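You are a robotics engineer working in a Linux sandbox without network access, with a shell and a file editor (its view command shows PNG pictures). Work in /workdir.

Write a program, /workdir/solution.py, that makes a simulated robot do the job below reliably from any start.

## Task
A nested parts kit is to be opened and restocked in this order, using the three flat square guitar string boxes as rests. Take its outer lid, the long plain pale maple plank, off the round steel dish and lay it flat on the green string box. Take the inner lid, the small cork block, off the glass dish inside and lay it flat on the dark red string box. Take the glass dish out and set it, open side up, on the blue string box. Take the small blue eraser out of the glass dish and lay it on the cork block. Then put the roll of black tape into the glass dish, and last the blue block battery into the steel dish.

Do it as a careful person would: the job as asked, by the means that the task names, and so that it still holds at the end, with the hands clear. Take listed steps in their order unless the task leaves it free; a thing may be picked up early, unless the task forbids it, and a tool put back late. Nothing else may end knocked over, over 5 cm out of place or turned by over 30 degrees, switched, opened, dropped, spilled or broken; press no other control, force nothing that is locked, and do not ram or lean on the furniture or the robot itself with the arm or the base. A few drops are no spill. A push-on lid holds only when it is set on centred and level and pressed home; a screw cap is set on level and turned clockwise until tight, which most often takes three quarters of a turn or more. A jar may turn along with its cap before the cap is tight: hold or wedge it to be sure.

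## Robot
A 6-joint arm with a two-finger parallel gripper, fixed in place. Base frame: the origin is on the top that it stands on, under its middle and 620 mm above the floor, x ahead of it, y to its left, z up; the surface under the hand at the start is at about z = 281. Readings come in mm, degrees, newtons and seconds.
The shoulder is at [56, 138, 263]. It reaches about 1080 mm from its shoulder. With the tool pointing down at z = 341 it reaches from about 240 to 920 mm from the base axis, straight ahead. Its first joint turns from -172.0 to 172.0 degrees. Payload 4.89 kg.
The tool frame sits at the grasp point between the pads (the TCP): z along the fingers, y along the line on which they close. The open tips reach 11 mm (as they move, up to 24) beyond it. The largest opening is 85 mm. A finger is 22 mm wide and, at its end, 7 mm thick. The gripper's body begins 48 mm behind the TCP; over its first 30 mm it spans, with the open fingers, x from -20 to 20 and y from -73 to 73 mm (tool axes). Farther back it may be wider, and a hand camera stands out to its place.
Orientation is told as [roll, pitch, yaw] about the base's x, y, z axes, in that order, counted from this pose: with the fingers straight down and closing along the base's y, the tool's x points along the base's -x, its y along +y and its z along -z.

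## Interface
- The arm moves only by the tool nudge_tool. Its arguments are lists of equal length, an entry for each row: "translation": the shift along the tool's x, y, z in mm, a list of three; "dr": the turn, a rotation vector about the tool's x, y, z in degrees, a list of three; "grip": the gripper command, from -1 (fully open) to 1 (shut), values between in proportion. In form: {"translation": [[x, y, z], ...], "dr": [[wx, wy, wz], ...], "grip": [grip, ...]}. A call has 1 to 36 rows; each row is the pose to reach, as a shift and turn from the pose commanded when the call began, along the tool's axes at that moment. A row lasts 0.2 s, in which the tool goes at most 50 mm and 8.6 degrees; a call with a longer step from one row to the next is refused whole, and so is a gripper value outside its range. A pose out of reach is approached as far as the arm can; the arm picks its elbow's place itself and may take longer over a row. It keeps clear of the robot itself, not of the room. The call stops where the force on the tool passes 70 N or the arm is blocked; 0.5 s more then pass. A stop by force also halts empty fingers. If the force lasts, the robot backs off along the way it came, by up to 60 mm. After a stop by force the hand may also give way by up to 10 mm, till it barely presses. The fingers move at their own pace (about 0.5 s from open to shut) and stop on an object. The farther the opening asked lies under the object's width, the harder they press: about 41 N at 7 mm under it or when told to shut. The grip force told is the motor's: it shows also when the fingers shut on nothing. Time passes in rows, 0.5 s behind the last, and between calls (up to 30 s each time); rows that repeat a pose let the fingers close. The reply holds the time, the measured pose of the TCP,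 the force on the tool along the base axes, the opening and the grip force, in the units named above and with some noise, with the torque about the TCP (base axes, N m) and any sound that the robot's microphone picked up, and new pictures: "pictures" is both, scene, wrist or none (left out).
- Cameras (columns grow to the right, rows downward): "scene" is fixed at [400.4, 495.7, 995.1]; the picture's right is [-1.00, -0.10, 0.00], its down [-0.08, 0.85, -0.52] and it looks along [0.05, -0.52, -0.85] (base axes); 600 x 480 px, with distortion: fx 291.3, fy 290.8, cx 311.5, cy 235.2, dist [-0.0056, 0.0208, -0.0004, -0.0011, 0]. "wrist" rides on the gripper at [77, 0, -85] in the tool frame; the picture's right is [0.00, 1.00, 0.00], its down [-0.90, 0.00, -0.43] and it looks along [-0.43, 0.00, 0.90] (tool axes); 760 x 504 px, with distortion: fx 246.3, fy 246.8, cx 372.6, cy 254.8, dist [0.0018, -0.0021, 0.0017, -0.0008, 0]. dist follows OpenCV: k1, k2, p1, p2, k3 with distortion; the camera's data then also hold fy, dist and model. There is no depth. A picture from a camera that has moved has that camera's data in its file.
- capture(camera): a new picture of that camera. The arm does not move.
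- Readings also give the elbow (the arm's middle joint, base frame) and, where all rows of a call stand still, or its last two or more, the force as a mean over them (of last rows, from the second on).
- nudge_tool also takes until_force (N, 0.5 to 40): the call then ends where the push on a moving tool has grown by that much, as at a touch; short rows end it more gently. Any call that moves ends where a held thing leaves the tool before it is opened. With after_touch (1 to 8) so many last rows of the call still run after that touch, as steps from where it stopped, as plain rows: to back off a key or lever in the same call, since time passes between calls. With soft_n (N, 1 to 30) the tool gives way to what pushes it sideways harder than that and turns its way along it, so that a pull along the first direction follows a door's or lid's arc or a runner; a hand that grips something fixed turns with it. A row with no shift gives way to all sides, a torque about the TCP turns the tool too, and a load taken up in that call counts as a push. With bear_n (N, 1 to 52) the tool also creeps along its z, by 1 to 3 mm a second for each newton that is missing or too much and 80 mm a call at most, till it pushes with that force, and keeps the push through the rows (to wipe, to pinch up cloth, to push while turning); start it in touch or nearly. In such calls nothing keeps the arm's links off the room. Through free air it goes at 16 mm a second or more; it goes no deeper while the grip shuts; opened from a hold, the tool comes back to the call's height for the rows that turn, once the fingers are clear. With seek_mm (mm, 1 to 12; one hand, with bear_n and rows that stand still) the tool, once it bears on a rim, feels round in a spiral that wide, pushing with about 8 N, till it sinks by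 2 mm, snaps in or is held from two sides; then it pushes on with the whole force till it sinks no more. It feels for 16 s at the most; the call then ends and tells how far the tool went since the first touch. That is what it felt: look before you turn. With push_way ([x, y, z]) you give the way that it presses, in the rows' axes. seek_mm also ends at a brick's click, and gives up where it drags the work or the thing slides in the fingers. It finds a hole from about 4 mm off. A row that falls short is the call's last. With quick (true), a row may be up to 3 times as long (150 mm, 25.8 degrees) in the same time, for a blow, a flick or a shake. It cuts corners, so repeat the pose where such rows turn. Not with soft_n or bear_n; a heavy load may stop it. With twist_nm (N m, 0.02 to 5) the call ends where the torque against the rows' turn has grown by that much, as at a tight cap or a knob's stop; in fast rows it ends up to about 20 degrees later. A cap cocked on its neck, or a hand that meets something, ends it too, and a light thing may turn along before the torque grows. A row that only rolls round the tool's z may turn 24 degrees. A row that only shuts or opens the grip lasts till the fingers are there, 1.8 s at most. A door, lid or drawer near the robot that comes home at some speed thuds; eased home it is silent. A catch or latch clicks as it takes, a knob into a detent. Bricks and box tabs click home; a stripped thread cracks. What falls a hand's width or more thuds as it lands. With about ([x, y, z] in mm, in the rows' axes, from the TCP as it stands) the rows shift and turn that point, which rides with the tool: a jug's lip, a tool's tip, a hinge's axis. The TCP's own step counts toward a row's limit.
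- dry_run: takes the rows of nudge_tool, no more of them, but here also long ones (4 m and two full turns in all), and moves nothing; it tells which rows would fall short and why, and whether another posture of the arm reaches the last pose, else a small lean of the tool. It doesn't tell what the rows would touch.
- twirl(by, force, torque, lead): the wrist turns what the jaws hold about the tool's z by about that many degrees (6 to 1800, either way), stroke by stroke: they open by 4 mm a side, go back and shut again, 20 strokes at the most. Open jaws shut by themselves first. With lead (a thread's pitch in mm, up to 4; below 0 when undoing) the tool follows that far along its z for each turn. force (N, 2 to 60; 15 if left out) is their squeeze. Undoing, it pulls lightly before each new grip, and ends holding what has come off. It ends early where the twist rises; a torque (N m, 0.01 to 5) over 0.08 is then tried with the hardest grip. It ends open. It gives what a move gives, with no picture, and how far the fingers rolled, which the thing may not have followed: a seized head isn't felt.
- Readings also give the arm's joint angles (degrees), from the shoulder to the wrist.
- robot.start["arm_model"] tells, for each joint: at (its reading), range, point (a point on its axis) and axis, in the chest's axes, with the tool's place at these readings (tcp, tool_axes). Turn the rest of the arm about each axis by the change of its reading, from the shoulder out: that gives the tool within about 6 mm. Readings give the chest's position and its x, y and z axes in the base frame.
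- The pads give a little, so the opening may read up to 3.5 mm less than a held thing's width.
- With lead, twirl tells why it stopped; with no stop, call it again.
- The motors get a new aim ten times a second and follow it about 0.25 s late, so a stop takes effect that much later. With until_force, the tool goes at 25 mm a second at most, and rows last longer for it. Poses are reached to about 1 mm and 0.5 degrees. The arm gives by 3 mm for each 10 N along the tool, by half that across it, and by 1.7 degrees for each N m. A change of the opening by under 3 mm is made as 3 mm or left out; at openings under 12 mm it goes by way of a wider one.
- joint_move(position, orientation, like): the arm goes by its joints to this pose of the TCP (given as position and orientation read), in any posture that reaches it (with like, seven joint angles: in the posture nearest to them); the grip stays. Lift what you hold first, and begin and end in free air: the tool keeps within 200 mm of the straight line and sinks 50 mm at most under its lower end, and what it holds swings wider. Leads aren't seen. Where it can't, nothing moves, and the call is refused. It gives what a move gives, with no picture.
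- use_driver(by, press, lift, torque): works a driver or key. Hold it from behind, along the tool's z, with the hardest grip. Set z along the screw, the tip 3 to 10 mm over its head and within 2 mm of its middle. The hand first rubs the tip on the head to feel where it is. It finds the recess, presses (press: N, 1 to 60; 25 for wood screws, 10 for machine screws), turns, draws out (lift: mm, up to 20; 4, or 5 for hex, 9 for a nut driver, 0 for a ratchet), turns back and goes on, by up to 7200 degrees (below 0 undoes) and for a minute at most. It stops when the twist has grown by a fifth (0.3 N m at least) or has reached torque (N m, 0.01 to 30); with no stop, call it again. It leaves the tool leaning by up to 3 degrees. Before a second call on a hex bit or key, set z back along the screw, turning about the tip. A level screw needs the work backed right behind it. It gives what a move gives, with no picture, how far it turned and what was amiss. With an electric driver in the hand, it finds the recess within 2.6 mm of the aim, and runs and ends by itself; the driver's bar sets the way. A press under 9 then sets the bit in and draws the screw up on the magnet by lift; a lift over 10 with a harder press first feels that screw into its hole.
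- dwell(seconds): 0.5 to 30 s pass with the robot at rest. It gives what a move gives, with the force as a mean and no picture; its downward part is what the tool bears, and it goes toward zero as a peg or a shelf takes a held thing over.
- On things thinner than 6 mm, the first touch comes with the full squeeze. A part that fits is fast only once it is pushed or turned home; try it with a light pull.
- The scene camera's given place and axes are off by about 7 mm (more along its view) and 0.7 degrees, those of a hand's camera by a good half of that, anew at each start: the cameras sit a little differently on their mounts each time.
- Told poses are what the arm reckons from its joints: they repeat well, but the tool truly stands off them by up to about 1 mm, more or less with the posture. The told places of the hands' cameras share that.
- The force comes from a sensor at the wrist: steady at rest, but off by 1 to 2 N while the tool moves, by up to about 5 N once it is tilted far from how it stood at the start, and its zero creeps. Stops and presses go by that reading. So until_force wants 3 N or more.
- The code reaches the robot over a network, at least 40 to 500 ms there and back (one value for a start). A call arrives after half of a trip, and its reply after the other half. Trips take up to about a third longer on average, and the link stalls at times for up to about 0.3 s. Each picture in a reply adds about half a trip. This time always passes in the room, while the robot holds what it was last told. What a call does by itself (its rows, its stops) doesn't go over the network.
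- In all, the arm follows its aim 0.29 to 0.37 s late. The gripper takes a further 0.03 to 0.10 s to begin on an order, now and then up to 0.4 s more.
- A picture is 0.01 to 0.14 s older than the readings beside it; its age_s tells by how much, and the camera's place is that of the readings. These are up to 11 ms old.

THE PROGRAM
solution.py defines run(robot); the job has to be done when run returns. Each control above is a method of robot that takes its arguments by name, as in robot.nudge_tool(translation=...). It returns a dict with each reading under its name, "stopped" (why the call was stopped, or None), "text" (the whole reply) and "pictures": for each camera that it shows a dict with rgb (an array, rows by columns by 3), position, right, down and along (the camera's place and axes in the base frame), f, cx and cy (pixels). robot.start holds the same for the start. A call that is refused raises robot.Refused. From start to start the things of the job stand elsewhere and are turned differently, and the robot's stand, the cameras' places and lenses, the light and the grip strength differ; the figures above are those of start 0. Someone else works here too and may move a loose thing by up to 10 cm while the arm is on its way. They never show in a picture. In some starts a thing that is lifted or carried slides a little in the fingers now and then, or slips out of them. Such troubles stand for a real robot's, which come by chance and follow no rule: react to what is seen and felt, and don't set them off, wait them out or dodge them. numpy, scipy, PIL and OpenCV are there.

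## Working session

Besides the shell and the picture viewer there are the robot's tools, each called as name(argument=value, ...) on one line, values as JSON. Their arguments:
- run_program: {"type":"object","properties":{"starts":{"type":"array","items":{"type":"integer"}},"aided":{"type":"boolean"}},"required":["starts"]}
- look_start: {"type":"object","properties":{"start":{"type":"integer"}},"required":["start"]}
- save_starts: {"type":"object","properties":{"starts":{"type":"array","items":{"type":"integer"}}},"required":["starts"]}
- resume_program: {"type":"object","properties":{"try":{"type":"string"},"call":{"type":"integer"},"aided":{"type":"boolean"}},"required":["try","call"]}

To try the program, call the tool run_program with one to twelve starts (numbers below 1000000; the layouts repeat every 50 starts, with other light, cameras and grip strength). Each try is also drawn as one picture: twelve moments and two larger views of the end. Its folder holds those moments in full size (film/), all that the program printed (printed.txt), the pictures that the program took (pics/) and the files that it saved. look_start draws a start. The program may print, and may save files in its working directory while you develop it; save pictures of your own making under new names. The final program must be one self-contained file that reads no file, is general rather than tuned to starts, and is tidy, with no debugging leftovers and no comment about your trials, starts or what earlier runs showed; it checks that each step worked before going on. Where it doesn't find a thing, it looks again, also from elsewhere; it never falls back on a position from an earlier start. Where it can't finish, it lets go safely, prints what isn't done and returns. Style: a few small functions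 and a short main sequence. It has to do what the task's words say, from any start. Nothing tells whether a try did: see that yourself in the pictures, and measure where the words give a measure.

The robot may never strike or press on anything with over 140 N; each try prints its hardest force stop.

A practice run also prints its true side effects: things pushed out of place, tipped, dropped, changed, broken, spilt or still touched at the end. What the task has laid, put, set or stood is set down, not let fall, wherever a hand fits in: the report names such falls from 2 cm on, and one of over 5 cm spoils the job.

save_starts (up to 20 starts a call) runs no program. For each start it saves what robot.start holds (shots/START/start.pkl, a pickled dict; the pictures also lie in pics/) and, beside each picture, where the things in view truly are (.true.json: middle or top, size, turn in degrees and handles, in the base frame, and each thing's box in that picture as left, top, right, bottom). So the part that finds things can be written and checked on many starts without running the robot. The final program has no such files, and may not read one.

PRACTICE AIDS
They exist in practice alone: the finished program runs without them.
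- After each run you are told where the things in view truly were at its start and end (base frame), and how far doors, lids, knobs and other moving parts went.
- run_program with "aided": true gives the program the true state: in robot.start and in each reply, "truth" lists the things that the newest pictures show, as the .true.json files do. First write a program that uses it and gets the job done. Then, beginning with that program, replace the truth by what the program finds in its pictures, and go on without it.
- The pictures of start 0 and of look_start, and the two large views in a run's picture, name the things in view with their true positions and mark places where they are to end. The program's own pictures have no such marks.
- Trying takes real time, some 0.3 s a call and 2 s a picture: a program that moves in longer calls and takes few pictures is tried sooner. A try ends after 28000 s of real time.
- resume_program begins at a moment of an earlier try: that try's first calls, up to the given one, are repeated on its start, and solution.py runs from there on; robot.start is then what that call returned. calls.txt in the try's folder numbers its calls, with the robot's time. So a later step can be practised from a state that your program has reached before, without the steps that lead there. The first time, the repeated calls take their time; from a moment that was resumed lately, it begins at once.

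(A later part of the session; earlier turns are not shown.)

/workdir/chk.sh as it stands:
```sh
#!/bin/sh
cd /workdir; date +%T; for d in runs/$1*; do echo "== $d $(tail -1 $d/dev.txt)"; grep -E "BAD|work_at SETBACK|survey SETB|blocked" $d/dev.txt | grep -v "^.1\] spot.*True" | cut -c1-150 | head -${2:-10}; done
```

run_program(starts=[52,55,59,61,63,66,69,71,74,76,80,86], aided=true)

```text
start 52: the program ran to its end; ended at 531 s after 215 calls; force stops 0; side effects: none; picture: runs/033_start52/film.png
truly, at the start (base frame, mm): maple blank middle [680.0, 200.0, 342.0], turned 180.0 degrees; green string box middle [744.0, -61.0, 286.0], turned 163.0 degrees; red string box middle [718.0, 381.0, 286.0], turned 116.0 degrees; glass dish middle [680.0, 200.0, 307.0], turned 180.0 degrees; blue string box middle [371.0, 373.0, 286.0], turned -10.0 degrees; black insulating tape middle [788.0, 67.0, 290.0], turned -31.0 degrees; block battery middle [1002.0, 36.0, 305.0], turned 179.0 degrees; steel parts dish middle [680.0, 200.0, 302.0], turned 180.0 degrees; kitchen scale tare button middle [305.0, 86.0, 300.0], slid to -0.0 (shut 0.0, open 2.0)
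truly, at the end (base frame, mm): maple blank middle [749.0, -42.0, 301.0], turned 162.0 degrees; green string box middle [744.0, -61.0, 285.0], turned 163.0 degrees; cork sanding block middle [719.0, 381.0, 296.0], turned -165.0 degrees; red string box middle [718.0, 381.0, 286.0], turned 116.0 degrees; glass dish middle [369.0, 375.0, 302.0], turned -133.0 degrees; blue string box middle [371.0, 373.0, 286.0], turned -10.0 degrees; blue fret eraser middle [718.0, 382.0, 304.0], turned -148.0 degrees; black insulating tape middle [370.0, 372.0, 303.0], turned -4.0 degrees; block battery middle [680.0, 201.0, 319.0], turned 174.0 degrees; steel parts dish middle [680.0, 200.0, 302.0], turned 180.0 degrees; kitchen scale tare button middle [305.0, 86.0, 300.0], slid to -0.0 (shut 0.0, open 2.0)
truly, parts that move: kitchen scale tare button slides from 0 (shut) to 2 (open) mm: -0 at the start, -0 to -0 on the way, -0 at the end; red pliers handle turns from 0 (shut) to 32 (open) degrees: -0 at the start, -0 to -0 on the way, -0 at the end; white jig wire turns from -8 (shut) to 22 (open) degrees: 12 at the start, 12 to 12 on the way, 12 at the end

start 55: the program ran to its end; ended at 546 s after 212 calls; force stops 0; side effects: none; picture: runs/033_start55/film.png
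truly, at the start (base frame, mm): maple blank middle [680.0, 200.0, 342.0], turned 180.0 degrees; green string box middle [666.0, -47.0, 286.0], turned 129.0 degrees; red string box middle [712.0, 360.0, 286.0], turned 30.0 degrees; glass dish middle [680.0, 200.0, 307.0], turned 180.0 degrees; blue string box middle [363.0, 312.0, 286.0], turned 94.0 degrees; black insulating tape middle [938.0, 161.0, 290.0], turned -20.0 degrees; block battery middle [981.0, -3.0, 305.0], turned -156.0 degrees; steel parts dish middle [680.0, 200.0, 302.0], turned 180.0 degrees; kitchen scale tare button middle [305.0, 86.0, 300.0], slid to -0.0 (shut 0.0, open 2.0); kitchen scale middle [360.0, 0.0, 290.0], turned 180.0 degrees; lab beaker middle [515.0, -70.0, 329.0], turned 180.0 degrees
truly, at the end (base frame, mm): maple blank middle [666.0, -36.0, 301.0], turned 156.0 degrees; green string box middle [666.0, -47.0, 285.0], turned 129.0 degrees; cork sanding block middle [713.0, 360.0, 296.0], turned -165.0 degrees; red string box middle [712.0, 360.0, 286.0], turned 30.0 degrees; glass dish middle [364.0, 313.0, 302.0], turned -165.0 degrees; blue string box middle [363.0, 312.0, 286.0], turned 94.0 degrees; blue fret eraser middle [713.0, 361.0, 304.0], turned -166.0 degrees; black insulating tape middle [366.0, 311.0, 303.0], turned -13.0 degrees; block battery middle [686.0, 200.0, 319.0], turned -96.0 degrees; steel parts dish middle [680.0, 200.0, 302.0], turned 180.0 degrees; kitchen scale tare button middle [305.0, 86.0, 300.0], slid to -0.0 (shut 0.0, open 2.0); kitchen scale middle [360.0, 0.0, 290.0], turned 180.0 degrees; lab beaker middle [515.0, -70.0, 329.0], turned 180.0 degrees
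truly, parts that move: kitchen scale tare button slides from 0 (shut) to 2 (open) mm: -0 at the start, -0 to -0 on the way, -0 at the end; white jig wire turns from -8 (shut) to 22 (open) degrees: 12 at the start, 12 to 12 on the way, 12 at the end; red pliers handle turns from 0 (shut) to 32 (open) degrees: -0 at the start, -0 to -0 on the way, -0 at the end

start 59: the program ran to its end; ended at 483 s after 214 calls; force stops 0; side effects: none; picture: runs/033_start59/film.png
truly, at the start (base frame, mm): maple blank middle [680.0, 200.0, 342.0], turned 180.0 degrees; green string box middle [744.0, -13.0, 286.0], turned -66.0 degrees; red string box middle [679.0, 383.0, 286.0], turned -116.0 degrees; glass dish middle [680.0, 200.0, 307.0], turned 180.0 degrees; blue string box middle [477.0, 290.0, 286.0], turned 24.0 degrees; black insulating tape middle [917.0, 16.0, 290.0], turned -75.0 degrees; block battery middle [931.0, 176.0, 305.0], turned -129.0 degrees; steel parts dish middle [680.0, 200.0, 302.0], turned 180.0 degrees; kitchen scale tare button middle [305.0, 86.0, 300.0], slid to -0.0 (shut 0.0, open 2.0); kitchen scale middle [360.0, 0.0, 290.0], turned 180.0 degrees; lab beaker middle [515.0, -70.0, 329.0], turned 180.0 degrees
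truly, at the end (base frame, mm): maple blank middle [745.0, -13.0, 301.0], turned 147.0 degrees; green string box middle [744.0, -13.0, 285.0], turned -66.0 degrees; cork sanding block middle [680.0, 383.0, 296.0], turned -165.0 degrees; red string box middle [679.0, 383.0, 286.0], turned -116.0 degrees; glass dish middle [476.0, 292.0, 302.0], turned -164.0 degrees; blue string box middle [477.0, 290.0, 286.0], turned 24.0 degrees; blue fret eraser middle [680.0, 384.0, 304.0], turned -165.0 degrees; black insulating tape middle [479.0, 287.0, 303.0], turned -28.0 degrees; block battery middle [680.0, 200.0, 319.0], turned -163.0 degrees; steel parts dish middle [680.0, 200.0, 302.0], turned 180.0 degrees; kitchen scale tare button middle [305.0, 86.0, 300.0], slid to -0.0 (shut 0.0, open 2.0); kitchen scale middle [360.0, 0.0, 290.0], turned 180.0 degrees
truly, parts that move: kitchen scale tare button slides from 0 (shut) to 2 (open) mm: -0 at the start, -0 to -0 on the way, -0 at the end; red pliers handle turns from 0 (shut) to 32 (open) degrees: -0 at the start, -0 to -0 on the way, -0 at the end; white jig wire turns from -8 (shut) to 22 (open) degrees: 12 at the start, 12 to 12 on the way, 12 at the end

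start 61: the program ran to its end; ended at 470 s after 212 calls; force stops 0; side effects: none; picture: runs/033_start61/film.png
truly, at the start (base frame, mm): maple blank middle [680.0, 150.0, 342.0], turned 180.0 degrees; green string box middle [630.0, -47.0, 286.0], turned 3.0 degrees; red string box middle [657.0, 336.0, 286.0], turned 35.0 degrees; glass dish middle [680.0, 150.0, 307.0], turned 180.0 degrees; blue string box middle [465.0, 293.0, 286.0], turned -37.0 degrees; black insulating tape middle [817.0, -21.0, 290.0], turned 43.0 degrees; block battery middle [1042.0, 39.0, 305.0], turned -178.0 degrees; steel parts dish middle [680.0, 150.0, 302.0], turned 180.0 degrees; lab beaker middle [515.0, -120.0, 329.0], turned 180.0 degrees; kitchen scale middle [360.0, -50.0, 290.0], turned 180.0 degrees; kitchen scale tare button middle [305.0, 36.0, 300.0], slid to -0.0 (shut 0.0, open 2.0)
truly, at the end (base frame, mm): maple blank middle [630.0, -46.0, 301.0], turned 165.0 degrees; green string box middle [630.0, -47.0, 285.0], turned 3.0 degrees; cork sanding block middle [658.0, 336.0, 296.0], turned -165.0 degrees; red string box middle [657.0, 336.0, 286.0], turned 35.0 degrees; glass dish middle [465.0, 294.0, 302.0], turned -133.0 degrees; blue string box middle [465.0, 293.0, 286.0], turned -37.0 degrees; blue fret eraser middle [658.0, 337.0, 304.0], turned -150.0 degrees; black insulating tape middle [463.0, 290.0, 303.0], turned 29.0 degrees; block battery middle [679.0, 150.0, 319.0], turned -176.0 degrees; steel parts dish middle [680.0, 150.0, 302.0], turned 180.0 degrees; kitchen scale tare button middle [305.0, 36.0, 300.0], slid to -0.0 (shut 0.0, open 2.0)
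truly, parts that move: kitchen scale tare button slides from 0 (shut) to 2 (open) mm: -0 at the start, -0 to -0 on the way, -0 at the end; red pliers handle turns from 0 (shut) to 32 (open) degrees: -0 at the start, -0 to -0 on the way, -0 at the end; white jig wire turns from -8 (shut) to 22 (open) degrees: 12 at the start, 12 to 12 on the way, 12 at the end

start 63: the program ran to its end; ended at 441 s after 212 calls; force stops 0; side effects: none; picture: runs/033_start63/film.png
truly, at the start (base frame, mm): maple blank middle [680.0, 200.0, 342.0], turned 180.0 degrees; green string box middle [748.0, -39.0, 286.0], turned 111.0 degrees; red string box middle [683.0, 393.0, 286.0], turned 78.0 degrees; glass dish middle [680.0, 200.0, 307.0], turned 180.0 degrees; blue string box middle [476.0, 397.0, 286.0], turned 5.0 degrees; black insulating tape middle [797.0, 178.0, 290.0], turned 1.0 degrees; block battery middle [815.0, 55.0, 305.0], turned -121.0 degrees; steel parts dish middle [680.0, 200.0, 302.0], turned 180.0 degrees; lab beaker middle [515.0, -70.0, 329.0], turned 180.0 degrees; kitchen scale middle [360.0, 0.0, 290.0], turned 180.0 degrees; kitchen scale tare button middle [305.0, 86.0, 300.0], slid to -0.0 (shut 0.0, open 2.0)
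truly, at the end (base frame, mm): maple blank middle [749.0, -36.0, 301.0], turned 174.0 degrees; green string box middle [748.0, -39.0, 285.0], turned 111.0 degrees; cork sanding block middle [684.0, 393.0, 296.0], turned -165.0 degrees; red string box middle [683.0, 393.0, 286.0], turned 78.0 degrees; glass dish middle [477.0, 401.0, 302.0], turned -149.0 degrees; blue string box middle [476.0, 397.0, 286.0], turned 5.0 degrees; blue fret eraser middle [684.0, 394.0, 304.0], turned -151.0 degrees; black insulating tape middle [477.0, 397.0, 303.0], turned 0.0 degrees; block battery middle [680.0, 199.0, 319.0], turned -153.0 degrees; steel parts dish middle [680.0, 200.0, 302.0], turned 180.0 degrees; kitchen scale tare button middle [305.0, 86.0, 300.0], slid to -0.0 (shut 0.0, open 2.0); yellow polishing cloth middle [907.0, 297.0, 283.0], its own corners [[967.0, 387.0, 282.0], [815.0, 357.0, 283.0], [853.0, 209.0, 284.0], [999.0, 237.0, 283.0]], 97% lying open
truly, parts that move: kitchen scale tare button slides from 0 (shut) to 2 (open) mm: -0 at the start, -0 to -0 on the way, -0 at the end; white jig wire turns from -8 (shut) to 22 (open) degrees: 12 at the start, 12 to 12 on the way, 12 at the end; red pliers handle turns from 0 (shut) to 32 (open) degrees: -0 at the start, -0 to -0 on the way, -0 at the end

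start 66: the program ran to its end; ended at 500 s after 229 calls; force stops 0; side effects: none; picture: runs/033_start66/film.png
truly, at the start (base frame, mm): maple blank middle [680.0, 200.0, 342.0], turned 180.0 degrees; green string box middle [783.0, -64.0, 286.0], turned -27.0 degrees; red string box middle [739.0, 346.0, 286.0], turned -1.0 degrees; glass dish middle [680.0, 200.0, 307.0], turned 180.0 degrees; blue string box middle [483.0, 333.0, 286.0], turned 13.0 degrees; black insulating tape middle [950.0, -21.0, 290.0], turned 21.0 degrees; block battery middle [781.0, 74.0, 305.0], turned 126.0 degrees; steel parts dish middle [680.0, 200.0, 302.0], turned 180.0 degrees; kitchen scale tare button middle [305.0, 86.0, 300.0], slid to -0.0 (shut 0.0, open 2.0)
truly, at the end (base frame, mm): maple blank middle [790.0, -45.0, 301.0], turned 162.0 degrees; green string box middle [783.0, -64.0, 285.0], turned -27.0 degrees; cork sanding block middle [740.0, 346.0, 296.0], turned 179.0 degrees; red string box middle [739.0, 346.0, 286.0], turned -1.0 degrees; glass dish middle [484.0, 330.0, 302.0], turned 179.0 degrees; blue string box middle [483.0, 333.0, 286.0], turned 13.0 degrees; blue fret eraser middle [740.0, 345.0, 304.0], turned -165.0 degrees; black insulating tape middle [484.0, 334.0, 303.0], turned 26.0 degrees; block battery middle [680.0, 199.0, 319.0], turned 156.0 degrees; steel parts dish middle [680.0, 200.0, 302.0], turned 180.0 degrees; kitchen scale tare button middle [305.0, 86.0, 300.0], slid to -0.0 (shut 0.0, open 2.0); kitchen scale middle [360.0, 0.0, 290.0], turned 180.0 degrees
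truly, parts that move: kitchen scale tare button slides from 0 (shut) to 2 (open) mm: -0 at the start, -0 to -0 on the way, -0 at the end; white jig wire turns from -8 (shut) to 22 (open) degrees: 12 at the start, 12 to 12 on the way, 12 at the end; red pliers handle turns from 0 (shut) to 32 (open) degrees: -0 at the start, -0 to -0 on the way, -0 at the end

start 69: the program ran to its end; ended at 502 s after 232 calls; force stops 0; side effects: none; picture: runs/033_start69/film.png
truly, at the start (base frame, mm): maple blank middle [680.0, 200.0, 342.0], turned 180.0 degrees; green string box middle [831.0, -55.0, 286.0], turned -150.0 degrees; red string box middle [678.0, 343.0, 286.0], turned 94.0 degrees; glass dish middle [680.0, 200.0, 307.0], turned 180.0 degrees; blue string box middle [484.0, 408.0, 286.0], turned -90.0 degrees; black insulating tape middle [971.0, 14.0, 290.0], turned -81.0 degrees; block battery middle [971.0, 137.0, 305.0], turned 16.0 degrees; steel parts dish middle [680.0, 200.0, 302.0], turned 180.0 degrees; kitchen scale tare button middle [305.0, 86.0, 300.0], slid to -0.0 (shut 0.0, open 2.0); kitchen scale middle [360.0, 0.0, 290.0], turned 180.0 degrees
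truly, at the end (base frame, mm): maple blank middle [832.0, -38.0, 301.0], turned 159.0 degrees; green string box middle [831.0, -55.0, 285.0], turned -150.0 degrees; cork sanding block middle [679.0, 342.0, 296.0], turned -165.0 degrees; red string box middle [678.0, 343.0, 286.0], turned 94.0 degrees; glass dish middle [486.0, 407.0, 302.0], turned -136.0 degrees; blue string box middle [484.0, 408.0, 286.0], turned -90.0 degrees; blue fret eraser middle [678.0, 342.0, 304.0], turned -151.0 degrees; black insulating tape middle [486.0, 402.0, 303.0], turned -52.0 degrees; block battery middle [679.0, 200.0, 319.0], turned 13.0 degrees; steel parts dish middle [680.0, 200.0, 302.0], turned 180.0 degrees
truly, parts that move: kitchen scale tare button slides from 0 (shut) to 2 (open) mm: -0 at the start, -0 to -0 on the way, -0 at the end; white jig wire turns from -8 (shut) to 22 (open) degrees: 12 at the start, 12 to 12 on the way, 12 at the end; red pliers handle turns from 0 (shut) to 32 (open) degrees: -0 at the start, -0 to -0 on the way, -0 at the end

start 71: the program ran to its end; ended at 482 s after 215 calls; force stops 0; side effects: none; picture: runs/033_start71/film.png
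truly, at the start (base frame, mm): maple blank middle [680.0, 200.0, 342.0], turned 180.0 degrees; green string box middle [685.0, -61.0, 286.0], turned -143.0 degrees; red string box middle [706.0, 357.0, 286.0], turned 40.0 degrees; glass dish middle [680.0, 200.0, 307.0], turned 180.0 degrees; blue string box middle [463.0, 199.0, 286.0], turned 139.0 degrees; black insulating tape middle [727.0, 53.0, 290.0], turned 175.0 degrees; block battery middle [1016.0, 22.0, 305.0], turned 101.0 degrees; steel parts dish middle [680.0, 200.0, 302.0], turned 180.0 degrees; kitchen scale tare button middle [305.0, 86.0, 300.0], slid to -0.0 (shut 0.0, open 2.0)
truly, at the end (base frame, mm): maple blank middle [687.0, -40.0, 301.0], turned 159.0 degrees; green string box middle [685.0, -61.0, 285.0], turned -143.0 degrees; cork sanding block middle [707.0, 356.0, 296.0], turned -165.0 degrees; red string box middle [706.0, 357.0, 286.0], turned 40.0 degrees; glass dish middle [463.0, 199.0, 302.0], turned 105.0 degrees; blue string box middle [463.0, 199.0, 286.0], turned 139.0 degrees; blue fret eraser middle [707.0, 356.0, 304.0], turned -165.0 degrees; black insulating tape middle [461.0, 197.0, 303.0], turned 159.0 degrees; block battery middle [680.0, 199.0, 319.0], turned 99.0 degrees; steel parts dish middle [680.0, 200.0, 302.0], turned 180.0 degrees; kitchen scale tare button middle [305.0, 86.0, 300.0], slid to -0.0 (shut 0.0, open 2.0); kitchen scale middle [360.0, 0.0, 290.0], turned 180.0 degrees; lab beaker middle [515.0, -70.0, 329.0], turned 180.0 degrees
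truly, parts that move: kitchen scale tare button slides from 0 (shut) to 2 (open) mm: -0 at the start, -0 to -0 on the way, -0 at the end; white jig wire turns from -8 (shut) to 22 (open) degrees: 12 at the start, 12 to 12 on the way, 12 at the end; red pliers handle turns from 0 (shut) to 32 (open) degrees: -0 at the start, -0 to -0 on the way, -0 at the end

start 74: the program ran to its end; ended at 71 s after 40 calls; force stops 0; side effects: none; picture: runs/033_start74/film.png
truly, at the start (base frame, mm): maple blank middle [680.0, 200.0, 342.0], turned 180.0 degrees; green string box middle [645.0, 14.0, 286.0], turned -30.0 degrees; red string box middle [757.0, 350.0, 286.0], turned 3.0 degrees; glass dish middle [680.0, 200.0, 307.0], turned 180.0 degrees; blue string box middle [510.0, 339.0, 286.0], turned -98.0 degrees; black insulating tape middle [964.0, -14.0, 290.0], turned -9.0 degrees; block battery middle [812.0, 6.0, 305.0], turned 45.0 degrees; steel parts dish middle [680.0, 200.0, 302.0], turned 180.0 degrees; lab beaker middle [515.0, -70.0, 329.0], turned 180.0 degrees; kitchen scale middle [360.0, 0.0, 290.0], turned 180.0 degrees; kitchen scale tare button middle [305.0, 86.0, 300.0], slid to -0.0 (shut 0.0, open 2.0)
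truly, at the end (base frame, mm): maple blank middle [680.0, 200.0, 342.0], turned 180.0 degrees; green string box middle [645.0, 14.0, 286.0], turned -30.0 degrees; red string box middle [757.0, 350.0, 286.0], turned 3.0 degrees; glass dish middle [680.0, 200.0, 307.0], turned 180.0 degrees; blue string box middle [510.0, 339.0, 286.0], turned -98.0 degrees; black insulating tape middle [964.0, -14.0, 290.0], turned -9.0 degrees; block battery middle [812.0, 6.0, 305.0], turned 45.0 degrees; steel parts dish middle [680.0, 200.0, 302.0], turned 180.0 degrees; yellow polishing cloth middle [907.0, 297.0, 283.0], its own corners [[966.0, 387.0, 282.0], [815.0, 358.0, 283.0], [853.0, 210.0, 284.0], [999.0, 237.0, 283.0]], 97% lying open; lab beaker middle [515.0, -70.0, 329.0], turned 180.0 degrees; spare control knob middle [920.0, 100.0, 288.0], turned 180.0 degrees; kitchen scale tare button middle [305.0, 86.0, 300.0], slid to -0.0 (shut 0.0, open 2.0); kitchen scale middle [360.0, 0.0, 290.0], turned 180.0 degrees
truly, parts that move: kitchen scale tare button slides from 0 (shut) to 2 (open) mm: -0 at the start, -0 to -0 on the way, -0 at the end
Setback: the maple plank was not found.
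Setback: the maple plank was not found.
Setback: the maple plank was not found.
Not done: the maple plank was not seen to rest on the green box.
Not done: the cork block was not seen to rest on the red box.
Not done: the glass dish was not seen to rest on the blue box.
Not done: the eraser was not seen to rest on the cork block.
Not done: the tape was not seen to rest on the glass dish.
Not done: the battery was not seen to rest on the steel dish.

start 76: the program ran to its end; ended at 543 s after 250 calls; force stops 0; side effects: none; picture: runs/033_start76/film.png
truly, at the start (base frame, mm): maple blank middle [339.0, 622.0, 342.0], turned -135.0 degrees; green string box middle [635.0, 538.0, 286.0], turned 46.0 degrees; red string box middle [268.0, 780.0, 286.0], turned -80.0 degrees; glass dish middle [339.0, 622.0, 307.0], turned -135.0 degrees; blue string box middle [126.0, 687.0, 286.0], turned -7.0 degrees; black insulating tape middle [669.0, 686.0, 290.0], turned -125.0 degrees; block battery middle [580.0, 664.0, 305.0], turned 149.0 degrees; steel parts dish middle [339.0, 622.0, 302.0], turned -135.0 degrees; kitchen scale tare button middle [155.0, 277.0, 300.0], slid to -0.0 (shut 0.0, open 2.0); kitchen scale middle [255.0, 255.0, 290.0], turned -135.0 degrees
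truly, at the end (base frame, mm): maple blank middle [618.0, 552.0, 301.0], turned -147.0 degrees; green string box middle [635.0, 538.0, 285.0], turned 46.0 degrees; cork sanding block middle [267.0, 782.0, 296.0], turned -120.0 degrees; red string box middle [268.0, 780.0, 286.0], turned -80.0 degrees; glass dish middle [126.0, 689.0, 302.0], turned -121.0 degrees; blue string box middle [126.0, 687.0, 286.0], turned -7.0 degrees; blue fret eraser middle [266.0, 782.0, 304.0], turned -121.0 degrees; black insulating tape middle [122.0, 692.0, 303.0], turned -73.0 degrees; block battery middle [339.0, 623.0, 319.0], turned 149.0 degrees; steel parts dish middle [339.0, 622.0, 302.0], turned -135.0 degrees
truly, parts that move: kitchen scale tare button slides from 0 (shut) to 2 (open) mm: -0 at the start, -0 to -0 on the way, -0 at the end; white jig wire turns from -8 (shut) to 22 (open) degrees: 12 at the start, 12 to 12 on the way, 12 at the end; red pliers handle turns from 0 (shut) to 32 (open) degrees: -0 at the start, -0 to -0 on the way, -0 at the end
Setback: the battery slipped out of the fingers.

start 80: the program ran to its end; ended at 549 s after 248 calls; force stops 0; side effects: none; picture: runs/033_start80/film.png
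truly, at the start (base frame, mm): maple blank middle [680.0, 150.0, 342.0], turned 180.0 degrees; green string box middle [535.0, 37.0, 286.0], turned 100.0 degrees; red string box middle [725.0, 328.0, 286.0], turned -135.0 degrees; glass dish middle [680.0, 150.0, 307.0], turned 180.0 degrees; blue string box middle [515.0, 296.0, 286.0], turned -19.0 degrees; black insulating tape middle [826.0, -42.0, 290.0], turned -14.0 degrees; block battery middle [923.0, -39.0, 305.0], turned -83.0 degrees; steel parts dish middle [680.0, 150.0, 302.0], turned 180.0 degrees; kitchen scale tare button middle [305.0, 36.0, 300.0], slid to -0.0 (shut 0.0, open 2.0); kitchen scale middle [360.0, -50.0, 290.0], turned 180.0 degrees; lab beaker middle [515.0, -120.0, 329.0], turned 180.0 degrees
truly, at the end (base frame, mm): maple blank middle [535.0, 36.0, 301.0], turned 135.0 degrees; green string box middle [535.0, 37.0, 285.0], turned 100.0 degrees; cork sanding block middle [724.0, 329.0, 296.0], turned -165.0 degrees; red string box middle [725.0, 328.0, 286.0], turned -135.0 degrees; glass dish middle [516.0, 295.0, 302.0], turned -180.0 degrees; blue string box middle [515.0, 296.0, 286.0], turned -19.0 degrees; blue fret eraser middle [724.0, 329.0, 304.0], turned -165.0 degrees; black insulating tape middle [518.0, 298.0, 303.0], turned -15.0 degrees; block battery middle [680.0, 150.0, 319.0], turned -8.0 degrees; steel parts dish middle [680.0, 150.0, 302.0], turned 180.0 degrees; yellow polishing cloth middle [907.0, 247.0, 283.0], its own corners [[966.0, 337.0, 282.0], [815.0, 308.0, 283.0], [853.0, 160.0, 284.0], [999.0, 187.0, 283.0]], 97% lying open; kitchen scale tare button middle [305.0, 36.0, 300.0], slid to -0.0 (shut 0.0, open 2.0); lab beaker middle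 [515.0, -120.0, 329.0], turned 180.0 degrees
truly, parts that move: kitchen scale tare button slides from 0 (shut) to 2 (open) mm: -0 at the start, -0 to -0 on the way, -0 at the end; red pliers handle turns from 0 (shut) to 32 (open) degrees: -0 at the start, -0 to -0 on the way, -0 at the end; white jig wire turns from -8 (shut) to 22 (open) degrees: 12 at the start, 12 to 12 on the way, 12 at the end
Setback: the fingers missed the tape.

start 86: the program ran to its end; ended at 512 s after 230 calls; force stops 0; side effects: none; picture: runs/033_start86/film.png
truly, at the start (base frame, mm): maple blank middle [680.0, 150.0, 342.0], turned 180.0 degrees; green string box middle [729.0, -30.0, 286.0], turned -34.0 degrees; red string box middle [526.0, 338.0, 286.0], turned -127.0 degrees; glass dish middle [680.0, 150.0, 307.0], turned 180.0 degrees; blue string box middle [476.0, 178.0, 286.0], turned 78.0 degrees; black insulating tape middle [968.0, -27.0, 290.0], turned 114.0 degrees; block battery middle [1052.0, -6.0, 305.0], turned -179.0 degrees; steel parts dish middle [680.0, 150.0, 302.0], turned 180.0 degrees; lab beaker middle [515.0, -120.0, 329.0], turned 180.0 degrees; kitchen scale middle [360.0, -50.0, 290.0], turned 180.0 degrees; kitchen scale tare button middle [305.0, 36.0, 300.0], slid to -0.0 (shut 0.0, open 2.0)
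truly, at the end (base frame, mm): maple blank middle [730.0, -29.0, 301.0], turned 171.0 degrees; green string box middle [729.0, -30.0, 285.0], turned -34.0 degrees; cork sanding block middle [527.0, 338.0, 296.0], turned -165.0 degrees; red string box middle [526.0, 338.0, 286.0], turned -127.0 degrees; glass dish middle [474.0, 178.0, 302.0], turned -178.0 degrees; blue string box middle [476.0, 178.0, 286.0], turned 78.0 degrees; blue fret eraser middle [528.0, 339.0, 304.0], turned -161.0 degrees; black insulating tape middle [475.0, 175.0, 303.0], turned 171.0 degrees; block battery middle [679.0, 150.0, 319.0], turned 172.0 degrees; steel parts dish middle [680.0, 150.0, 302.0], turned 180.0 degrees; kitchen scale tare button middle [305.0, 36.0, 300.0], slid to -0.0 (shut 0.0, open 2.0); kitchen scale middle [360.0, -50.0, 290.0], turned 180.0 degrees; lab beaker middle [515.0, -120.0, 329.0], turned 180.0 degrees
truly, parts that move: kitchen scale tare button slides from 0 (shut) to 2 (open) mm: -0 at the start, -0 to -0 on the way, -0 at the end; red pliers handle turns from 0 (shut) to 32 (open) degrees: -0 at the start, -0 to -0 on the way, -0 at the end; white jig wire turns from -8 (shut) to 22 (open) degrees: 12 at the start, 12 to 12 on the way, 12 at the end
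```

```bash
cd /workdir && cat runs/033_start74/dev.txt | head -120; ls runs/033_start74; ./chk.sh 033
```

```text
[1] spot green box 1 True 0.65 [646.6  12.9 281. ] 59 (100, 100, 9) err [ 1.6 -1.1  0. ] yaw -1 tilt 0
[1] spot red box 1 True 0.69 [757.3 352.8 281. ] 2 (100, 100, 9) err [0.3 2.8 0. ] yaw -1 tilt 0
[13] calibrate [-2.2  3.5 -7.6  0.2 -0.   0. ] (1.9s)
[13] spot maple plank 6 False 0.20 None 0 (300, 70, 22) BAD
[13] survey SETBACK the maple plank was not found
[14] spot green box 1 True 0.67 [646.4  13.  281. ] 59 (100, 100, 9) err [ 1.4 -1.   0. ] yaw -1 tilt 0
[14] spot red box 1 True 0.70 [757.3 352.5 281. ] 2 (100, 100, 9) err [0.3 2.5 0. ] yaw -1 tilt 0
[26] calibrate [-2.1  3.9 -7.4  0.2 -0.   0.1] (1.5s)
[26] spot maple plank 6 False 0.09 None 0 (300, 70, 22) BAD
[26] survey SETBACK the maple plank was not found
[27] spot green box 1 True 0.66 [646.4  13.  281. ] 59 (100, 100, 9) err [ 1.4 -1.   0. ] yaw -1 tilt 0
[27] spot red box 1 True 0.69 [757.3 352.5 281. ] 2 (100, 100, 9) err [0.3 2.5 0. ] yaw -1 tilt 0
[39] calibrate [-2.1  3.8 -7.5  0.3 -0.1  0.1] (2.4s)
[39] spot maple plank 6 False 0.16 None 0 (300, 70, 22) BAD
[39] survey SETBACK the maple plank was not found
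[40] end clock 71.0 real 106
calls.txt
dev.pkl
dev.txt
film
film.png
pics
printed.txt
solution.py
v001.png
v003.png
v005.png
v007.png
v009.png
v011.png
v013.png
v014.png
v016.png
v018.png
v020.png
v022.png
v024.png
v026.png
v027.png
v029.png
v031.png
v033.png
v035.png
v037.png
v039.png
07:46:56
== runs/033_start52 [215] end clock 530.7 real 740
[104] spot glass dish 1 False 0.15 [679.8 200.  294.5] 0 (84, 84, 24) err [-1.2 -1.  -0.5] yaw 0 tilt 0 BAD
== runs/033_start55 [212] end clock 546.0 real 749
[151] spot tape 1 True 0.69 [943.5 162.7 280.6] 45 (50, 50, 17) err [ 5.5  1.7 -0.4] yaw 0 tilt 0 BAD
== runs/033_start59 [214] end clock 483.1 real 718
[1] spot red box 1 False 0.33 None 0 (100, 100, 9) BAD
[3] spot red box 1 True 0.69 [674.8 379.  281. ] 64 (100, 100, 9) err [-4.2 -4.   0. ] yaw 0 tilt 0 BAD
== runs/033_start61 [212] end clock 469.8 real 668
== runs/033_start63 [212] end clock 440.9 real 675
== runs/033_start66 [229] end clock 499.9 real 721
== runs/033_start69 [232] end clock 502.2 real 732
[104] spot glass dish 1 False 0.09 [680.5 199.2 295.1] 0 (84, 84, 24) err [-0.5  0.2  0.1] yaw 0 tilt 0 BAD
== runs/033_start71 [215] end clock 482.1 real 706
[1] spot red box 1 False 0.24 None 0 (100, 100, 9) BAD
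[3] spot red box 1 True 0.68 [710.6 355.  281. ] 40 (100, 100, 9) err [ 4.6 -2.   0. ] yaw -0 tilt 0 BAD
== runs/033_start74 [40] end clock 71.0 real 106
[13] spot maple plank 6 False 0.20 None 0 (300, 70, 22) BAD
[13] survey SETBACK the maple plank was not found
[26] spot maple plank 6 False 0.09 None 0 (300, 70, 22) BAD
[26] survey SETBACK the maple plank was not found
[39] spot maple plank 6 False 0.16 None 0 (300, 70, 22) BAD
[39] survey SETBACK the maple plank was not found
== runs/033_start76 [250] end clock 542.5 real 773
[199] work_at SETBACK the battery slipped out of the fingers
== runs/033_start80 [248] end clock 549.1 real 766
[159] work_at SETBACK the fingers missed the tape
== runs/033_start86 [230] end clock 511.6 real 729
```

```bash
cd /workdir && cat src/a_head.py src/b_things.py src/c_view.py
```

```text
"""Opens the nested parts kit and restocks it.

The hand camera first surveys the bench: the pictures calibrate the camera's mount and give
the back board and the heights of the clutter. Each step then looks for its two things,
moves one onto the other, and looks again; it is repeated until it is seen to hold.
Lengths are in mm and angles in degrees, in the base frame.
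"""
from dataclasses import dataclass, replace
from itertools import cycle, dropwhile, product

import cv2
import numpy as np
from scipy import ndimage
from scipy.spatial.transform import Rotation

UP = np.array([0.0, 0.0, 1.0])
LEVEL = 1 - UP
FINGERS_DOWN = np.diag([-1.0, 1.0, -1.0])
NOMINAL_BENCH = 281.0
SHOULDER = np.array([60.0, 0.0, 263.0])
UPPER_ARM, FOREARM, SIDE_OFFSET, WRIST_LINK, HAND_LENGTH = 425.0, 392.0, 134.0, 100.0, 242.0
FULL_STRETCH = 808.0
WRIST_ROOM = 187.0
UPPER_ARM_ROOM = 56.0
RETREAT = 70.0
WIDE_OPEN = 85.0
CAMERA = np.array([77.0, 0.0, -85.0])


class Setback(Exception):
    """One attempt at a step went wrong; another may work."""


# ---------------------------------------------------------------- geometry

def turn(vectors):
    """The rotation matrices of rotation vectors."""
    return Rotation.from_rotvec(vectors, degrees=True).as_matrix()


def turn_vector(matrix):
    return Rotation.from_matrix(matrix).as_rotvec(degrees=True)


def attitude(angles):
    """The rotation matrices of rows of yaw, roll and pitch."""
    return Rotation.from_euler("ZXY", angles, degrees=True).as_matrix()


def tilted(angles):
    """The rotation matrices of rows of a level rotation vector's x and y, and a yaw before it."""
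    return turn(angles * LEVEL) @ turn(angles * UP)


def heading(angle):
    return np.stack([np.cos(np.radians(angle)), np.sin(np.radians(angle)), 0 * angle], -1)


def bearing(vector):
    return np.degrees(np.arctan2(vector[..., 1], vector[..., 0]))


def length(vector):
    return np.linalg.norm(vector, axis=-1)


def unit(vector):
    return vector / length(vector)[..., None]


def angle_between(vectors, other):
    return np.degrees(np.arccos(np.clip(unit(vectors) @ unit(other), -1, 1)))


def apart(a, b):
    """The level distance between points."""
    return np.hypot(a[..., 0] - b[..., 0], a[..., 1] - b[..., 1])


def span(reach, step):
    return np.arange(-round(reach / step), round(reach / step) + 1) * float(step)


def lattice(*choices):
    """Every combination of the choices, one to a row."""
    return np.stack(np.meshgrid(*choices, indexing="ij"), -1).reshape(-1, len(choices)) * 1.0


def block(*ranges, step=10):
    """Points that fill a block."""
    return lattice(*(np.linspace(a, b, int(np.ceil((b - a) / step)) + 1) for a, b in ranges))


def level_grid(centre, reach, step):
    """A level square of points around the centre, indexed by [y, x]."""
    x, y = np.meshgrid(span(reach, step), span(reach, step))
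    return np.float32(np.dstack([x, y, 0 * x]) + centre)


def ramp(value, zero, one):
    return np.clip((value - zero) / (one - zero), 0, 1)


def mean_seen(samples):
    """The mean over the views that show each point, masked where none does."""
    return np.ma.masked_invalid(samples).mean(0)


def best_of(fits):
    """The pair of a score and a find that has the highest score."""
    return max(fits, key=lambda fit: fit[0])


def blur(image, sigma):
    return cv2.GaussianBlur(np.float32(image), (int(4 * sigma) | 1,) * 2, sigma)


# ---------------------------------------------------------------- the things
# A colour is told by how much greener, bluer and lighter it is than the bench's wood.

def is_wood(green, blue, light):
    return (ramp(green, 0.07, 0.04) * ramp(green - 0.25 * np.maximum(blue, 0), -0.16, -0.12)
            * ramp(blue, 0.42, 0.3) * ramp(light, -1.2, -0.9))


def is_maple(green, blue, light):
    return ramp(green + 0.3 * blue, 0.0, 0.06) * ramp(green, 0.08, 0.05) * ramp(blue, 0.48, 0.36)


def is_cork(green, blue, light):
    return (ramp(green, 0.0, 0.04) * ramp(green, 0.18, 0.14) * ramp(blue, 0.42, 0.22)
            * ramp(light, -1.6, -1.1))


def is_grey(green, blue, light):
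    return (ramp(blue - 0.1 * light, 0.25, 0.42) * ramp(blue, 1.0, 0.8)
            * ramp(abs(green), 0.14, 0.08))


def is_black(green, blue, light):
    return ramp(blue - 0.3 * light, 0.2, 0.6) * ramp(blue, 1.1, 0.7) * ramp(light, 1.2, -1.3)


def is_glass(green, blue, light):
    return ramp(green, -0.1, 0.1)


def is_green(green, blue, light):
    return ramp(green, 0.04, 0.2) * ramp(blue, 0.1, 0.4)


def is_red(green, blue, light):
    return ramp(green - 0.15 * blue, -0.1, -0.2) * ramp(blue, 0.85, 0.7) * ramp(green, -0.04, -0.1)


def is_blue(green, blue, light):
    return ramp(blue, 0.15, 1.05) * ramp(green, 0.1, 0.04) * ramp(green, -0.32, -0.24)


def is_turquoise(green, blue, light):
    return ramp(blue, 0.5, 0.9) * ramp(green, 0.02, 0.11) * ramp(green, 0.4, 0.3)


@dataclass(eq=False)
class Thing:
    """A block, or with a bore a round thing, that stands on its foot. It counts as seen where
    its outline has that contrast; the fingers take it as deep as its bite."""
    name: str
    size: tuple
    colour: object = None
    contrast: float = 0
    bite: float = 0
    bore: float = 0
    floor: float = 0
    foot: np.ndarray = None
    yaw: float = 0.0
    tilt: tuple = (0, 0)
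    dropped: bool = False
    failed_grasps: tuple = ()

    @property
    def pose(self):
        return np.r_[self.foot, self.tilt, self.yaw]

    @property
    def axes(self):
        return tilted(self.pose[3:])

    @property
    def top(self):
        return self.foot + self.size[2] * UP

    def at(self, pose):
        return replace(self, foot=pose[:3], tilt=tuple(pose[3:5]), yaw=pose[5])

    def seat(self, other):
        """Where the other thing's foot is when it rests on or in the middle of this one."""
        return self.foot + self.floor * UP if other.size[0] < 2 * self.bore else self.top

    def rests_on(self, other):
        play = other.bore - self.size[0] / 2 + 2 if other.bore else 0.34 * other.size[1]
        return length(self.foot - other.seat(self)) < play and not any(self.tilt)

    def body(self):
        """Points on the underside and the top, in the thing's own axes."""
        x, y, z = np.array(self.size) / 2
        rim = x * heading(np.arange(0, 360, 7.5))
        under = rim if self.bore else block((-x, x), (-y, y), (0, 0))
        return np.array([under, under + 2 * z * UP])

    def edges(self):
        """Points along the edges and the normals of the two faces at each, in its own axes."""
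        if self.bore:
            rim = self.body().reshape(-1, 3)
            return rim, unit(rim * LEVEL), np.sign(rim - 1) * UP
        half, rows = np.array(self.size) / 2, []
        for (i, j, k), a, b in product([(0, 1, 2), (1, 0, 2), (2, 0, 1)], (-1, 1), (-1, 1)):
            along, first, second = np.eye(3)[[i, j, k]] * [[1], [a], [b]]
            for part in np.linspace(-1, 1, 2 + int(30 * half[i] / half.sum()))[1:-1]:
                rows.append([(part * along + first + second + UP) * half, first, second])
        return np.moveaxis(rows, 1, 0)

    def hull(self):
        return self.body().reshape(-1, 3) @ self.axes.T + self.foot

    def outside(self, points):
        """How far the points lie outside the footprint; negative within it."""
        if self.bore:
            return apart(points, self.foot) - self.size[0] / 2
        x, y = (abs((points - self.foot) @ heading(self.yaw + 90 * k)) - self.size[k] / 2
                for k in (0, 1))
        return np.where((x > 0) & (y > 0), np.hypot(x, y), np.maximum(x, y))

    def gap(self, points):
        """The level distance from the points to those parts that reach up to them."""
        gap, height = self.outside(points), points[..., 2] - self.foot[2]
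        if self.bore:
            hollow = self.bore - apart(points, self.foot)
            gap = np.where(height > self.floor, np.maximum(gap, hollow), gap)
        return np.where(height < self.size[2], gap, np.inf)


class Kit:
    def __init__(self):
        self.plank = Thing("maple plank", (300, 70, 22), is_maple, 0.38, bite=17)
        self.cork = Thing("cork block", (80, 50, 12), is_cork, 0.45, bite=9.5)
        self.glass = Thing("glass dish", (84, 84, 24), is_glass, 0.15, bite=17, bore=38.5, floor=4)
        self.eraser = Thing("eraser", (36, 9, 4), is_turquoise, 0.55, bite=7)
        self.tape = Thing("tape", (50, 50, 17), is_black, 0.33, bite=10, bore=16.5)
        self.battery = Thing("battery", (26, 17, 45), is_blue, 0.28, bite=28)
        self.steel = Thing("steel dish", (148, 148, 42), is_grey, 0.3, bore=68, floor=14)
        self.green = Thing("green box", (100, 100, 9), is_green, 0.22)
        self.red = Thing("red box", (100, 100, 9), is_red, 0.22)
        self.blue = Thing("blue box", (100, 100, 9), is_blue, 0.3)

    def steps(self):
        """What is to go onto or into what, in that order."""
        return [(self.plank, self.green), (self.cork, self.red), (self.glass, self.blue),
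                (self.eraser, self.cork), (self.tape, self.glass), (self.battery, self.steel)]

    def known(self, but=()):
        names = [thing.name for thing in but]
        return [t for t in vars(self).values() if t.foot is not None and t.name not in names]


# ---------------------------------------------------------------- pictures

class View:
    """A picture with its camera. Hidden pixels are NaN."""

    def __init__(self, picture, mount=np.zeros(6), hiding=()):
        self.picture, self.hiding = picture, hiding
        self.remount(mount)
        self.develop()

    def develop(self):
        """Works out the colours. Where red is overexposed, it is restored as for pale wood."""
        rgb = self.hide(blur(self.picture["rgb"], 0.8) + 6, self.hiding)
        red, green, blue = np.moveaxis(rgb, 2, 0)
        clipped = red > 252
        wooden = (red > green) & (green > 1.2 * blue) & (green < 2.1 * blue) & (red > 80) & ~clipped
        wood = np.median(rgb[wooden], axis=0) if wooden.any() else np.float32([190, 145, 95])
        red, green, blue = np.moveaxis(np.log(rgb / wood), 2, 0)
        red = np.where(clipped, np.maximum(red, (green - 0.36 * blue - 0.024) / 0.64), red)
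        self.colour = np.dstack([green - red - 0.36 * (blue - red), blue - red, green])

    def remount(self, mount):
        """Corrects the camera's told place by a shift and a turn in its own axes."""
        axes = np.array([self.picture[k] for k in ("right", "down", "along")], float).T
        self.eye = np.array(self.picture["position"], float) + axes @ mount[:3]
        self.axes = axes @ turn(mount[3:])

    def project(self, points):
        lens = self.picture
        k1, k2, p1, p2, k3 = (float(k) for k in lens.get("dist", np.zeros(5)))
        local = np.float32(points - np.float32(self.eye)) @ np.float32(self.axes)
        depth = np.maximum(local[..., 2], 1)
        x, y = local[..., 0] / depth, local[..., 1] / depth
        r = x * x + y * y
        near = r < 6
        radial = r * (k1 + r * (k2 + r * k3))
        dx = x * radial + 2 * p1 * x * y + p2 * (r + 2 * x * x)
        dy = y * radial + 2 * p2 * x * y + p1 * (r + 2 * y * y)
        return (float(lens["f"]) * (x + near * dx) + float(lens["cx"]),
                float(lens.get("fy", lens["f"])) * (y + near * dy) + float(lens["cy"]))

    def hide(self, image, hulls):
        for points in hulls:
            pixels = np.stack(self.project(points), -1).clip(-9000, 9000).astype(np.int32)
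            cv2.fillConvexPoly(image, cv2.convexHull(pixels), (np.nan,) * 3)
        return image

    def likeness(self, colour, hiding=()):
        """How well each pixel has that colour, from 0 to 1."""
        return self.hide(np.float32(colour(*np.moveaxis(self.colour, 2, 0))), hiding)

    def sample(self, grid, image=None):
        """What the picture, or a map of the same size, shows at a grid of points."""
        image = self.colour if image is None else image
        return cv2.remap(image, *self.project(grid), cv2.INTER_LINEAR, borderValue=(np.nan,) * 4)
```

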